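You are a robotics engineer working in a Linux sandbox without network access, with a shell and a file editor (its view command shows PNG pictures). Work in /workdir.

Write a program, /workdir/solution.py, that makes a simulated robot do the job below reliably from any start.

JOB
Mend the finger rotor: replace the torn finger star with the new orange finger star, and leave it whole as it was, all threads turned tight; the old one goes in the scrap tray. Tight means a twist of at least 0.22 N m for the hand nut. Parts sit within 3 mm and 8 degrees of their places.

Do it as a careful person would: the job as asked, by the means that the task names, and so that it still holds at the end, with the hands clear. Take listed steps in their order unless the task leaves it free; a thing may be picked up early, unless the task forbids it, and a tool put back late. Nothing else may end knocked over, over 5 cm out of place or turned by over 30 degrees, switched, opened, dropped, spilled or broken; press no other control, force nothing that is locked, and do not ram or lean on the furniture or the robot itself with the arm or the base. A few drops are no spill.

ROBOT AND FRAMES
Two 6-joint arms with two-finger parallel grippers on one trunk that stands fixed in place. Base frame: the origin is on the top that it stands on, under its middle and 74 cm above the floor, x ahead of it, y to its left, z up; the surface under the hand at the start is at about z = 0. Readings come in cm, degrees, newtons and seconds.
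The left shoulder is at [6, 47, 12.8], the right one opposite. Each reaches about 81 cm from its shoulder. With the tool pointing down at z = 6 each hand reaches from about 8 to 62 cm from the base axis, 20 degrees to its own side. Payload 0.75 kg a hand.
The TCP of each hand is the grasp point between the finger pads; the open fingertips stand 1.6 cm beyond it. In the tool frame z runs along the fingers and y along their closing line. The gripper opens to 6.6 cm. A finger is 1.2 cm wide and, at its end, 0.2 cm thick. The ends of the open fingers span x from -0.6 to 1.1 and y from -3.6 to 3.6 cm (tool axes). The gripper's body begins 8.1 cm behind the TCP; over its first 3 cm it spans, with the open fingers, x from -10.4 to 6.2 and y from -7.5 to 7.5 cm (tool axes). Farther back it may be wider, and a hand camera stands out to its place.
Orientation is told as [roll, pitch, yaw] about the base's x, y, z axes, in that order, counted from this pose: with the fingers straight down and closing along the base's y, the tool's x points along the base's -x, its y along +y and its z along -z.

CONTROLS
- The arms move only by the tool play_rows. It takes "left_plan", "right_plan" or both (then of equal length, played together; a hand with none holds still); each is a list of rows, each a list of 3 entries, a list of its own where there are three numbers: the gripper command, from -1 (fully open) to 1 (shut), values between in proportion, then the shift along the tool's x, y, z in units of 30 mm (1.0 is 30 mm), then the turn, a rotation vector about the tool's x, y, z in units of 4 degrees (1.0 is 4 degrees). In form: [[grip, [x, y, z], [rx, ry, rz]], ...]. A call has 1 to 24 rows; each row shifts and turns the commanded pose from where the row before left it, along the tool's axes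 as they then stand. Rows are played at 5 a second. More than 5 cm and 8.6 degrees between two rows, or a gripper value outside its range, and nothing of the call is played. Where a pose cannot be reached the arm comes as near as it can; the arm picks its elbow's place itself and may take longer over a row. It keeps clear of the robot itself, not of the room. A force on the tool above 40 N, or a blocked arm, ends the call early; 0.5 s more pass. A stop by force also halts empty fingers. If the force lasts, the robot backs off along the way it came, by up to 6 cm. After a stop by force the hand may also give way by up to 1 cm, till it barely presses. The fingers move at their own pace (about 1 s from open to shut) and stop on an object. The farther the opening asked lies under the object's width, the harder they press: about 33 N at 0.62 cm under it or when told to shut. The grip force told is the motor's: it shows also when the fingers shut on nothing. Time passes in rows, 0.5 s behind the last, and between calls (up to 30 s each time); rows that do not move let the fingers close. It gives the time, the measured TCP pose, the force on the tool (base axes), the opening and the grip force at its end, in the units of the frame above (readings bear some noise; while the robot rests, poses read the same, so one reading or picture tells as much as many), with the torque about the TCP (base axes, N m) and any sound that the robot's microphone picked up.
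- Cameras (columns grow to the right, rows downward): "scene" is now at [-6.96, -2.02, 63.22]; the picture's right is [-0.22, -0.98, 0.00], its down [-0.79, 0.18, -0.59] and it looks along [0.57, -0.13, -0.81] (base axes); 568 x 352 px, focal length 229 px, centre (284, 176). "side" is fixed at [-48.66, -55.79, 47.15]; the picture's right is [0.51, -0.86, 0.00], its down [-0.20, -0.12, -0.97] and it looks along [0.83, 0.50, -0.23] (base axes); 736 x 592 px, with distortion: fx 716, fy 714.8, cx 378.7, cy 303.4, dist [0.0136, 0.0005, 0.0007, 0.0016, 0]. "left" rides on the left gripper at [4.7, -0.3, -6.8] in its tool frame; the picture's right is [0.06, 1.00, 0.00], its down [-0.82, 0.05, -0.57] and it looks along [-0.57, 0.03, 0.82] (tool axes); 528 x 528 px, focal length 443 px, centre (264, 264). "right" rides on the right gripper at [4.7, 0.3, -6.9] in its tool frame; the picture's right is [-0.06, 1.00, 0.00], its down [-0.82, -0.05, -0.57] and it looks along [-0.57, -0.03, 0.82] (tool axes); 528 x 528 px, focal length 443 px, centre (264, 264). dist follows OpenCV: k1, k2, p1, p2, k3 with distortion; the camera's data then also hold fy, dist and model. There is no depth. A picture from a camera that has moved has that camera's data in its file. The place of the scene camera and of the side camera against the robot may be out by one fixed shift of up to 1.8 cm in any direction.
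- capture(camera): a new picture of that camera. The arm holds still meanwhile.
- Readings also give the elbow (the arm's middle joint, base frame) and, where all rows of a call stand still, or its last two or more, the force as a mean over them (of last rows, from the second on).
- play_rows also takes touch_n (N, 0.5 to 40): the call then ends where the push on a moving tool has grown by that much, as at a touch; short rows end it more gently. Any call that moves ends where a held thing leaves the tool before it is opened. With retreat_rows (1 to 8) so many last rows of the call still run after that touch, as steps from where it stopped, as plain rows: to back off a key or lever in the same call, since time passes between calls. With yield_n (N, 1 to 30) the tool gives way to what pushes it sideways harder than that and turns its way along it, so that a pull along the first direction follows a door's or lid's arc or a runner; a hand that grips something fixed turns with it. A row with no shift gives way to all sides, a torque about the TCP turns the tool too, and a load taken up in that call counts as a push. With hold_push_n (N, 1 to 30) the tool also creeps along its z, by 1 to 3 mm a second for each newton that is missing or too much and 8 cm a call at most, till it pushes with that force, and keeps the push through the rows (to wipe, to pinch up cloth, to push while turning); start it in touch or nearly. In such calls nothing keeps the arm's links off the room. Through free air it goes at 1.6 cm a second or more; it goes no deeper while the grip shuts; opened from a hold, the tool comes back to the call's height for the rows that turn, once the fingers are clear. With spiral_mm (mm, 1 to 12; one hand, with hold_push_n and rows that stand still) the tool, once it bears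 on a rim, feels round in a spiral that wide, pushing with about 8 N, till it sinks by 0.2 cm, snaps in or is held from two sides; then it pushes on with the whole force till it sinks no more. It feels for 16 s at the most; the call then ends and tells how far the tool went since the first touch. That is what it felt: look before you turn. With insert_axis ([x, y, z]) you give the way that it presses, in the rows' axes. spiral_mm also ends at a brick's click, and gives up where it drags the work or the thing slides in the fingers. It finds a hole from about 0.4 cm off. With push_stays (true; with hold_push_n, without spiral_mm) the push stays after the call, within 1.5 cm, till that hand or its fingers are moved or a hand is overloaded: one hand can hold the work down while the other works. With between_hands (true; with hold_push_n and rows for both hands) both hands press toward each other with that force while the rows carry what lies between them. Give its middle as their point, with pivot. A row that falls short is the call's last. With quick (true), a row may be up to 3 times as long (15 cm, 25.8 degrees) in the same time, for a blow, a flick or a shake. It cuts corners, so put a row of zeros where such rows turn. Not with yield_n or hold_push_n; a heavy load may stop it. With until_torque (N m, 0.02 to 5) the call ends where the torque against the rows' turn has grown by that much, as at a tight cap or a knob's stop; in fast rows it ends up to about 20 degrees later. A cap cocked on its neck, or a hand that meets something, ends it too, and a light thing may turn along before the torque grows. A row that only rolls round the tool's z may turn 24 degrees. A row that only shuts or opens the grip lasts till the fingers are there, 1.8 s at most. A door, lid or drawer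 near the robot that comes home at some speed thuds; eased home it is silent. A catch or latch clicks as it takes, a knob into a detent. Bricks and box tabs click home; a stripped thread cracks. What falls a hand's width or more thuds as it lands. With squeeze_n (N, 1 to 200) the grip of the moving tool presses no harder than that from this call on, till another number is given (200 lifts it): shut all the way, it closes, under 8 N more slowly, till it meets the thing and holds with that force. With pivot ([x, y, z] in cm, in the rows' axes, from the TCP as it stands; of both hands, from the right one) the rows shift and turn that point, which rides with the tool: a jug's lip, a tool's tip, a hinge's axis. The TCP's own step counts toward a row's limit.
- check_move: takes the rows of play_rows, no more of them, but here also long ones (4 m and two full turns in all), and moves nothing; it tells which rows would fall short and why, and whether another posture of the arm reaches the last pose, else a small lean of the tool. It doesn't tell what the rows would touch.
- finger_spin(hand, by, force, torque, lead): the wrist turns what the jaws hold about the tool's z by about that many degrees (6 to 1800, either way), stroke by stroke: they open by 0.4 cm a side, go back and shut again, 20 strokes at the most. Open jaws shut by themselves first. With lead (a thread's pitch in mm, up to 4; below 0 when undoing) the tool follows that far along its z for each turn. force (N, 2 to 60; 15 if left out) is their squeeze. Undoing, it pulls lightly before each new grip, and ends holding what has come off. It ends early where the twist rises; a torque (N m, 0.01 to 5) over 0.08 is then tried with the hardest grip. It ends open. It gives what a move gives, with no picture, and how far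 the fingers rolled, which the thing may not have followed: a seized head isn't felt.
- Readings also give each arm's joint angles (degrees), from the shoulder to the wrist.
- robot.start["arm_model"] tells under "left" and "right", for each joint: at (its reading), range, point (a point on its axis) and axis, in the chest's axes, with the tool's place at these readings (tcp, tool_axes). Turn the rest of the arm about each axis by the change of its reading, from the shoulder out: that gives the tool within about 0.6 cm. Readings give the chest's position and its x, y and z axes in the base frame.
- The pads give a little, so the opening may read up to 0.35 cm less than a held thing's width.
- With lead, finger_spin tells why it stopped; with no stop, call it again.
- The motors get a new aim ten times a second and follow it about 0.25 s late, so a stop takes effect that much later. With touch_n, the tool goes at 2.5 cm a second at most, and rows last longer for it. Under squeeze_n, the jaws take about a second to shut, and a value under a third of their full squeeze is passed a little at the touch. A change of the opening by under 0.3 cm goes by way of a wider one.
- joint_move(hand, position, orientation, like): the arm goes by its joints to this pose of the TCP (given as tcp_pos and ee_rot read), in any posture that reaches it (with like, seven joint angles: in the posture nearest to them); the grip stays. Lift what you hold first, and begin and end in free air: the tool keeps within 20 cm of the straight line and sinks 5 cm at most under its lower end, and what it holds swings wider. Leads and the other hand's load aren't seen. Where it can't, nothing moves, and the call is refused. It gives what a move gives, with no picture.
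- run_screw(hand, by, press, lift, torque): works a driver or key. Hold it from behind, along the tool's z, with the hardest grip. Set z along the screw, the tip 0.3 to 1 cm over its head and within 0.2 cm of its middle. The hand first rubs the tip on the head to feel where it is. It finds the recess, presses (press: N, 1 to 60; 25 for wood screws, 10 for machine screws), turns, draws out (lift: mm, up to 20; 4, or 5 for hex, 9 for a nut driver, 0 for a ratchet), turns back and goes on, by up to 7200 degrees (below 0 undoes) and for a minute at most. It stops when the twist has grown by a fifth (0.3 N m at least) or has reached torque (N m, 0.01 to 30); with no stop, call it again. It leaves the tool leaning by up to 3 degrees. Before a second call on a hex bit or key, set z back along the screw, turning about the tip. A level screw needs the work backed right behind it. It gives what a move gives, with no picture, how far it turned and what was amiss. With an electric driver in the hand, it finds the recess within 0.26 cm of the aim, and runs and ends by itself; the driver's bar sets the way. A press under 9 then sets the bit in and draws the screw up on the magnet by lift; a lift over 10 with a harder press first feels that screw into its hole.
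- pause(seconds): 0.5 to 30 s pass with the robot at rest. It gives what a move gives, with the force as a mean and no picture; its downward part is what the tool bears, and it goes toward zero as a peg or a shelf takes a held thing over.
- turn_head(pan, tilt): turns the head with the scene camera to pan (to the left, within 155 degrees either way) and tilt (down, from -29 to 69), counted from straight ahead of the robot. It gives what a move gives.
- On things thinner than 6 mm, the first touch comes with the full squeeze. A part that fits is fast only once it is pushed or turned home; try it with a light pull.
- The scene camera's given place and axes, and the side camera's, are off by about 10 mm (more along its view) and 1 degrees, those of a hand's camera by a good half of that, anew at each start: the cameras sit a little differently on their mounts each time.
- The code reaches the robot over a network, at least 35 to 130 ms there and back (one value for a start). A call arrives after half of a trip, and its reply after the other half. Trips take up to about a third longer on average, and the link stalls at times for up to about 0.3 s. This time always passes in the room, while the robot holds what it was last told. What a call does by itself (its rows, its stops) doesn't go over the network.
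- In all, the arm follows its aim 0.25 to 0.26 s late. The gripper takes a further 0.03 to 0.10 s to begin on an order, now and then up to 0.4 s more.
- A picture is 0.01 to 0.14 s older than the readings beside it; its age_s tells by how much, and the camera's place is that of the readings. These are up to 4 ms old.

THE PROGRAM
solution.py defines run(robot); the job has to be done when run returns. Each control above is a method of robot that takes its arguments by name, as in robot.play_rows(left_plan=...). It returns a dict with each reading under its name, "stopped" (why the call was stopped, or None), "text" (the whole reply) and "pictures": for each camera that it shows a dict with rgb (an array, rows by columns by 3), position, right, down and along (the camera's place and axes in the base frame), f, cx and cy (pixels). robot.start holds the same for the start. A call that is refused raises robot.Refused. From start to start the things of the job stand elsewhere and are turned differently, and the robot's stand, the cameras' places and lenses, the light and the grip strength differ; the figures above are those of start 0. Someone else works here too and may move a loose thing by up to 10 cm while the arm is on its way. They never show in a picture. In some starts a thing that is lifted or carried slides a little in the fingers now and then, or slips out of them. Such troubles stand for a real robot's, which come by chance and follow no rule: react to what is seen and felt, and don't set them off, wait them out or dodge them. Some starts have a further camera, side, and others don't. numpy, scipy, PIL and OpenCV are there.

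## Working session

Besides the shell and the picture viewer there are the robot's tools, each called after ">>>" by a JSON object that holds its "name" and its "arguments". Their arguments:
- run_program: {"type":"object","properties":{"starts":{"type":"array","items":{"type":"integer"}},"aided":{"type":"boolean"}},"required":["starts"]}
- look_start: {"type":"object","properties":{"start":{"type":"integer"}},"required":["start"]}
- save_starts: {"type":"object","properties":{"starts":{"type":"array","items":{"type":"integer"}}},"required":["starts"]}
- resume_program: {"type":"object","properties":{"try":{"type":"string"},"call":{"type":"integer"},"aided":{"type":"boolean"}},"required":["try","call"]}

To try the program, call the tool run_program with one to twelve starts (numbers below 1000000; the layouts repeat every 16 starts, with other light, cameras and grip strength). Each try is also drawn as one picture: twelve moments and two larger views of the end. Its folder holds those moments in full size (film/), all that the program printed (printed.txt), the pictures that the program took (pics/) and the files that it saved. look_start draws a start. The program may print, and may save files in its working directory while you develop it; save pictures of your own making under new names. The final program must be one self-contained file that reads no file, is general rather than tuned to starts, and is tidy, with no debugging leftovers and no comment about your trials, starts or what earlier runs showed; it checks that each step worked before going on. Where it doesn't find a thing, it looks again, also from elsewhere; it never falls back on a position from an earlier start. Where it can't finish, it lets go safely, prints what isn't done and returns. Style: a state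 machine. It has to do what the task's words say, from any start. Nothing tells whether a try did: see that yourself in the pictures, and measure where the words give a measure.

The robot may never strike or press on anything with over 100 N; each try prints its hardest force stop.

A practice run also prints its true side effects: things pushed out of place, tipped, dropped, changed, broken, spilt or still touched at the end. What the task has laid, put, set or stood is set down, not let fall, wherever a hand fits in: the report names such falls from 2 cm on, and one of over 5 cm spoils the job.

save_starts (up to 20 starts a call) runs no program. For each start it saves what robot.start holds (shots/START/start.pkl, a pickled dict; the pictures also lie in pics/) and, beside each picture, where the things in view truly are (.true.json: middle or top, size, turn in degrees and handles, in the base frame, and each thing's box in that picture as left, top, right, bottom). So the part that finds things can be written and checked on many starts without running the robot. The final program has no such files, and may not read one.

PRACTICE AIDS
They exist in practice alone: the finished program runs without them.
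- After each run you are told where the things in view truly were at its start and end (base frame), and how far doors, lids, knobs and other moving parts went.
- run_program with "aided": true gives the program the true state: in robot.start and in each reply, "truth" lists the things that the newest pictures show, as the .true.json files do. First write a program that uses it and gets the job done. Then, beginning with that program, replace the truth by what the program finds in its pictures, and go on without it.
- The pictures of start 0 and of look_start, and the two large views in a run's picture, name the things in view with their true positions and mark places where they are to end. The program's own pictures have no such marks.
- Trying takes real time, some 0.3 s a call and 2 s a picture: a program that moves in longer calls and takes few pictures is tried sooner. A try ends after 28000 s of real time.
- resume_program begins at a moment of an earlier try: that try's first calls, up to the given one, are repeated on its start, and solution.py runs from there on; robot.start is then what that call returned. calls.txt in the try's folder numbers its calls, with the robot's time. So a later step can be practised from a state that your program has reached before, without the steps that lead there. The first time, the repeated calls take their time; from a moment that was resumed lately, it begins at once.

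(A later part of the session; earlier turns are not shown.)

View /workdir/v/b.png

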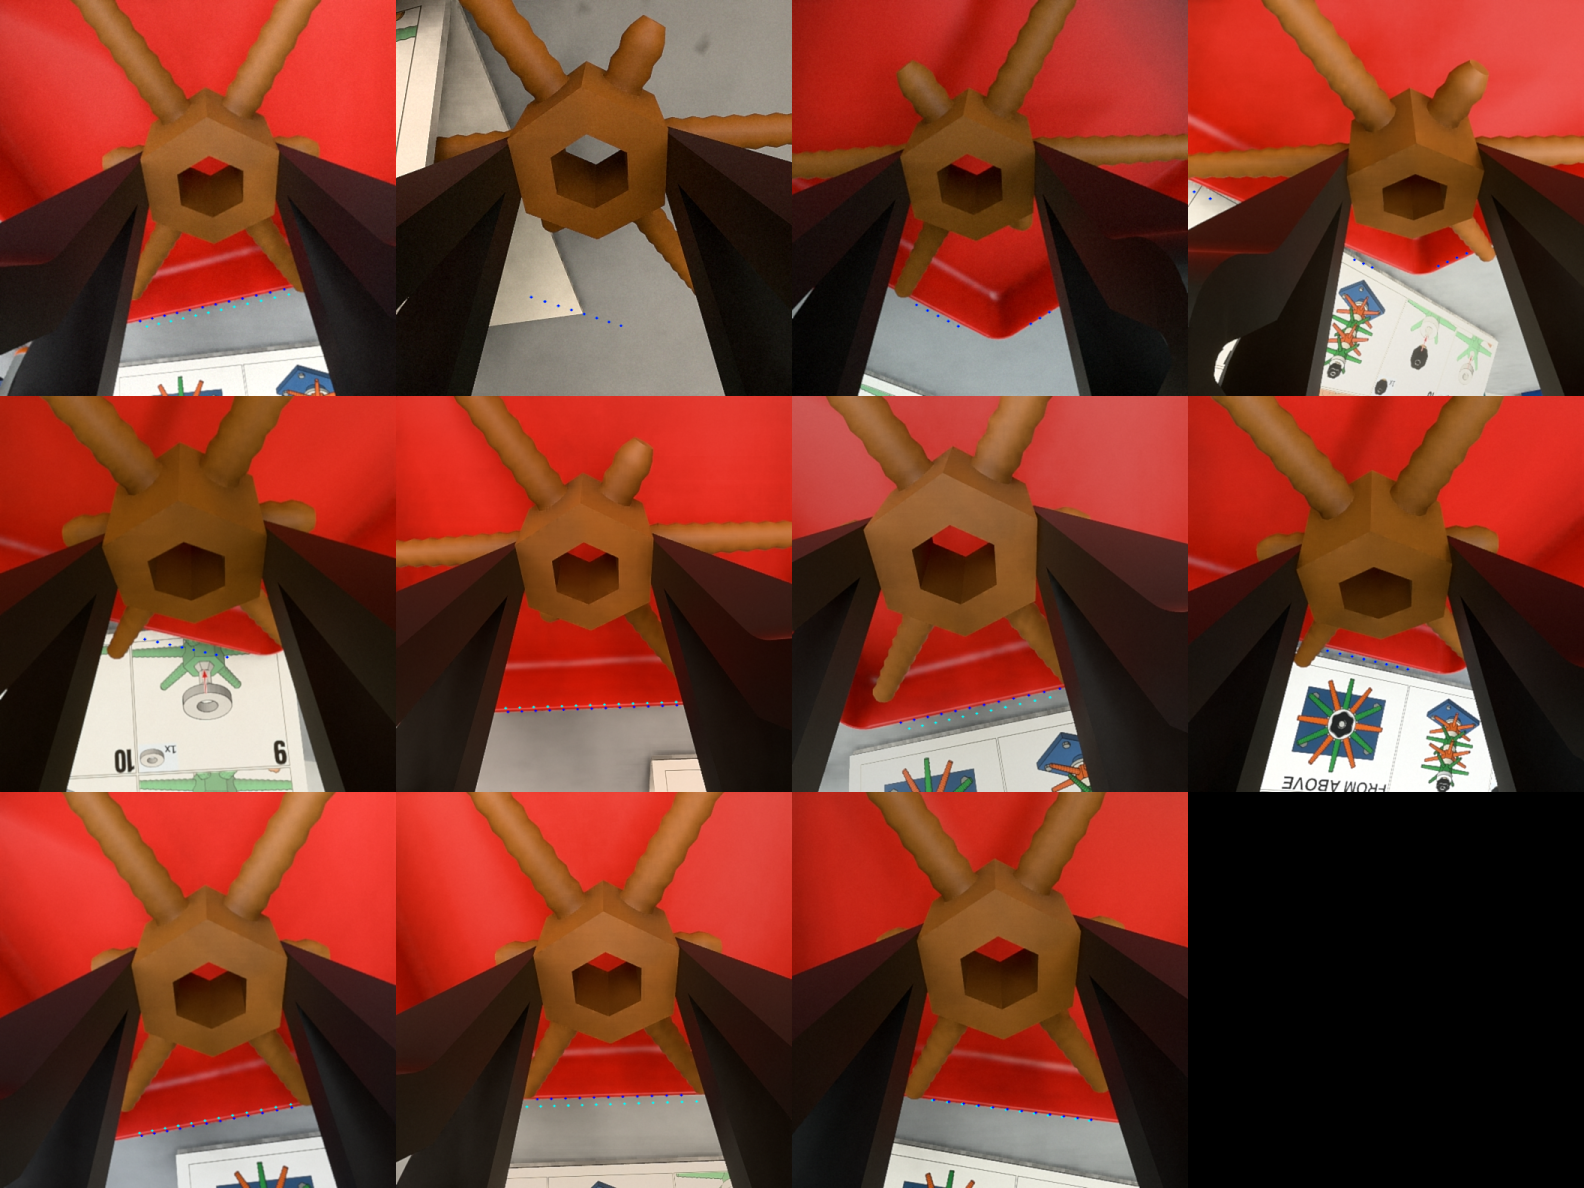

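```bash
cd /workdir; for s in 0 3 4 5 6 7 8 9 10 11; do echo "== $s"; grep -v '   \. ' runs/013_start$s/notes.txt | grep -E 'nut at|wound up|offered' | tail -5 | cut -c1-110; done; echo; cat runs/013_start*/notes.txt | grep 'in hand' | awk '{for(i=1;i<=NF;i++) if($i=="q") print $4,$5,$(i+1)}' | sort | awk '{k=$1" "$2; if($2=="q")k=$1; a[k]=a[k]" "$3} END{for(k in a) print k, substr(a[k],1,100)}'
```

```text
== 0
[286] offered [  0.04   0.01  20.2    0.24   0.14 -59.92]
[308] offered [  0.    -0.06  20.31  -0.06   0.22 119.95]
[310] nut at [  0.01   0.04  19.46  -0.38  -0.23 120.51]
[311] nut at [   0.01    0.06   19.17    3.08    1.17 -168.49]
[361] wound up to 0.45 counted 18.40
== 3
[314] offered [ 0.05 -0.03 20.25 -0.5   0.07  0.25]
[340] offered [ 0.03  0.05 20.42 -0.14  0.19 60.19]
[342] nut at [ 0.15  0.07 19.52 -0.12  0.02 59.94]
[343] nut at [  0.13   0.07  19.4   -0.41  -1.08 125.65]
[400] wound up to 0.65 counted 18.40
== 4
[303] offered [  0.05   0.03  20.37  -0.57  -0.56 120.37]
[327] offered [-0.01  0.05 20.33  0.2  -0.35 60.18]
[329] nut at [ 0.03  0.03 19.51  0.08  0.27 60.73]
[330] nut at [  0.05   0.08  19.26  -0.06  -2.22 131.9 ]
[380] wound up to 0.64 counted 18.40
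== 5
[334] nut at [   0.23    0.26   19.86    1.69   -1.01 -104.71]
[345] offered [  -0.02   -0.04   20.25    0.7    -0.12 -179.81]
[347] nut at [   0.03    0.01   19.51   -0.16   -0.36 -179.74]
[348] nut at [   0.01    0.02   19.29    1.69   -0.03 -105.24]
[400] wound up to 0.75 counted 18.40
== 6
[294] offered [ -0.06  -0.06  20.22   0.03  -0.27 -59.69]
[317] offered [ 0.03  0.01 20.31  0.03  0.54 59.91]
[319] nut at [-0.03  0.03 19.44 -0.13  0.25 60.2 ]
[320] nut at [ -0.08   0.05  19.28   0.19   0.52 130.12]
[371] wound up to 0.65 counted 18.40
== 7
[305] offered [-0.07 -0.05 20.34  0.09 -0.03 60.23]
[329] offered [  0.04   0.02  20.3    0.23   0.56 119.85]
[331] nut at [  0.     0.04  19.45   0.28   0.06 120.09]
[332] nut at [  -0.04    0.01   19.32   -1.06   -0.58 -169.91]
[387] wound up to 0.68 counted 18.40
== 8
[287] offered [-0.05 -0.03 20.21  0.    0.34 59.85]
[308] offered [-0.01 -0.04 20.35 -0.4   0.58 59.86]
[310] nut at [-0.01  0.04 19.43 -0.21 -0.06 59.77]
[311] nut at [ -0.08   0.07  19.25   1.26  -0.29 132.8 ]
[364] wound up to 0.62 counted 18.40
== 9
[319] offered [ 0.01 -0.05 20.18  0.09  0.04 -0.26]
[359] offered [-0.06 -0.02 20.34  0.16  0.39 59.69]
[361] nut at [ 0.    0.02 19.44  0.09  0.08 60.05]
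[362] nut at [ -0.05   0.03  19.25   1.39  -0.42 126.08]
[420] wound up to 0.47 counted 18.40
== 10
[294] offered [-0.04  0.04 20.41 -0.12 -0.36 60.01]
[322] offered [-0.01  0.09 20.38 -0.32 -0.2  60.14]
[324] nut at [ 0.   -0.   19.48 -0.31  0.06 59.7 ]
[325] nut at [  0.03   0.    19.2   -1.57  -0.37 121.73]
[374] wound up to 0.49 counted 18.40
== 11
[324] nut at [  -0.22   -0.42   19.8    -0.76   -0.49 -167.14]
[337] offered [ -0.07   0.02  20.31   0.34   0.47 119.82]
[339] nut at [ -0.05   0.03  19.45   0.24   0.21 120.08]
[340] nut at [  -0.06    0.04   19.24    0.1     1.66 -162.51]
[393] wound up to 0.63 counted 18.40

spacer  0.68 0.71 0.72 0.76 0.77 0.79 0.80 0.81 0.82 0.83 0.83 0.84 0.85 0.85 0.85 0.87 0.89 0.89 0.89 0.90
new star  0.82 0.84 0.84 0.85 0.86 0.86 0.86 0.87 0.87 0.87 0.87 0.87 0.87 0.88 0.88 0.88 0.88 0.88 0.88 0.88
torn star  0.63 0.63 0.65 0.65 0.66 0.66 0.66 0.66 0.67 0.67 0.67 0.67 0.68 0.68 0.68 0.68 0.69 0.69 0.69 0.69
pressure ring  0.72 0.72 0.73 0.73 0.75 0.76 0.77 0.78 0.78 0.80 0.80 0.84 0.85 0.86 0.86 0.89 0.91 0.91 0.92 0.92
hand nut  0.35 0.35 0.64 0.64 0.66 0.66 0.66 0.66 0.67 0.68 0.68 0.69 0.69 0.70 0.70 0.70 0.70 0.70 0.70 0.71
green star  0.79 0.79 0.80 0.80 0.80 0.80 0.81 0.81 0.81 0.82 0.82 0.82 0.82 0.82 0.83 0.83 0.83 0.83 0.83 0.83
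```

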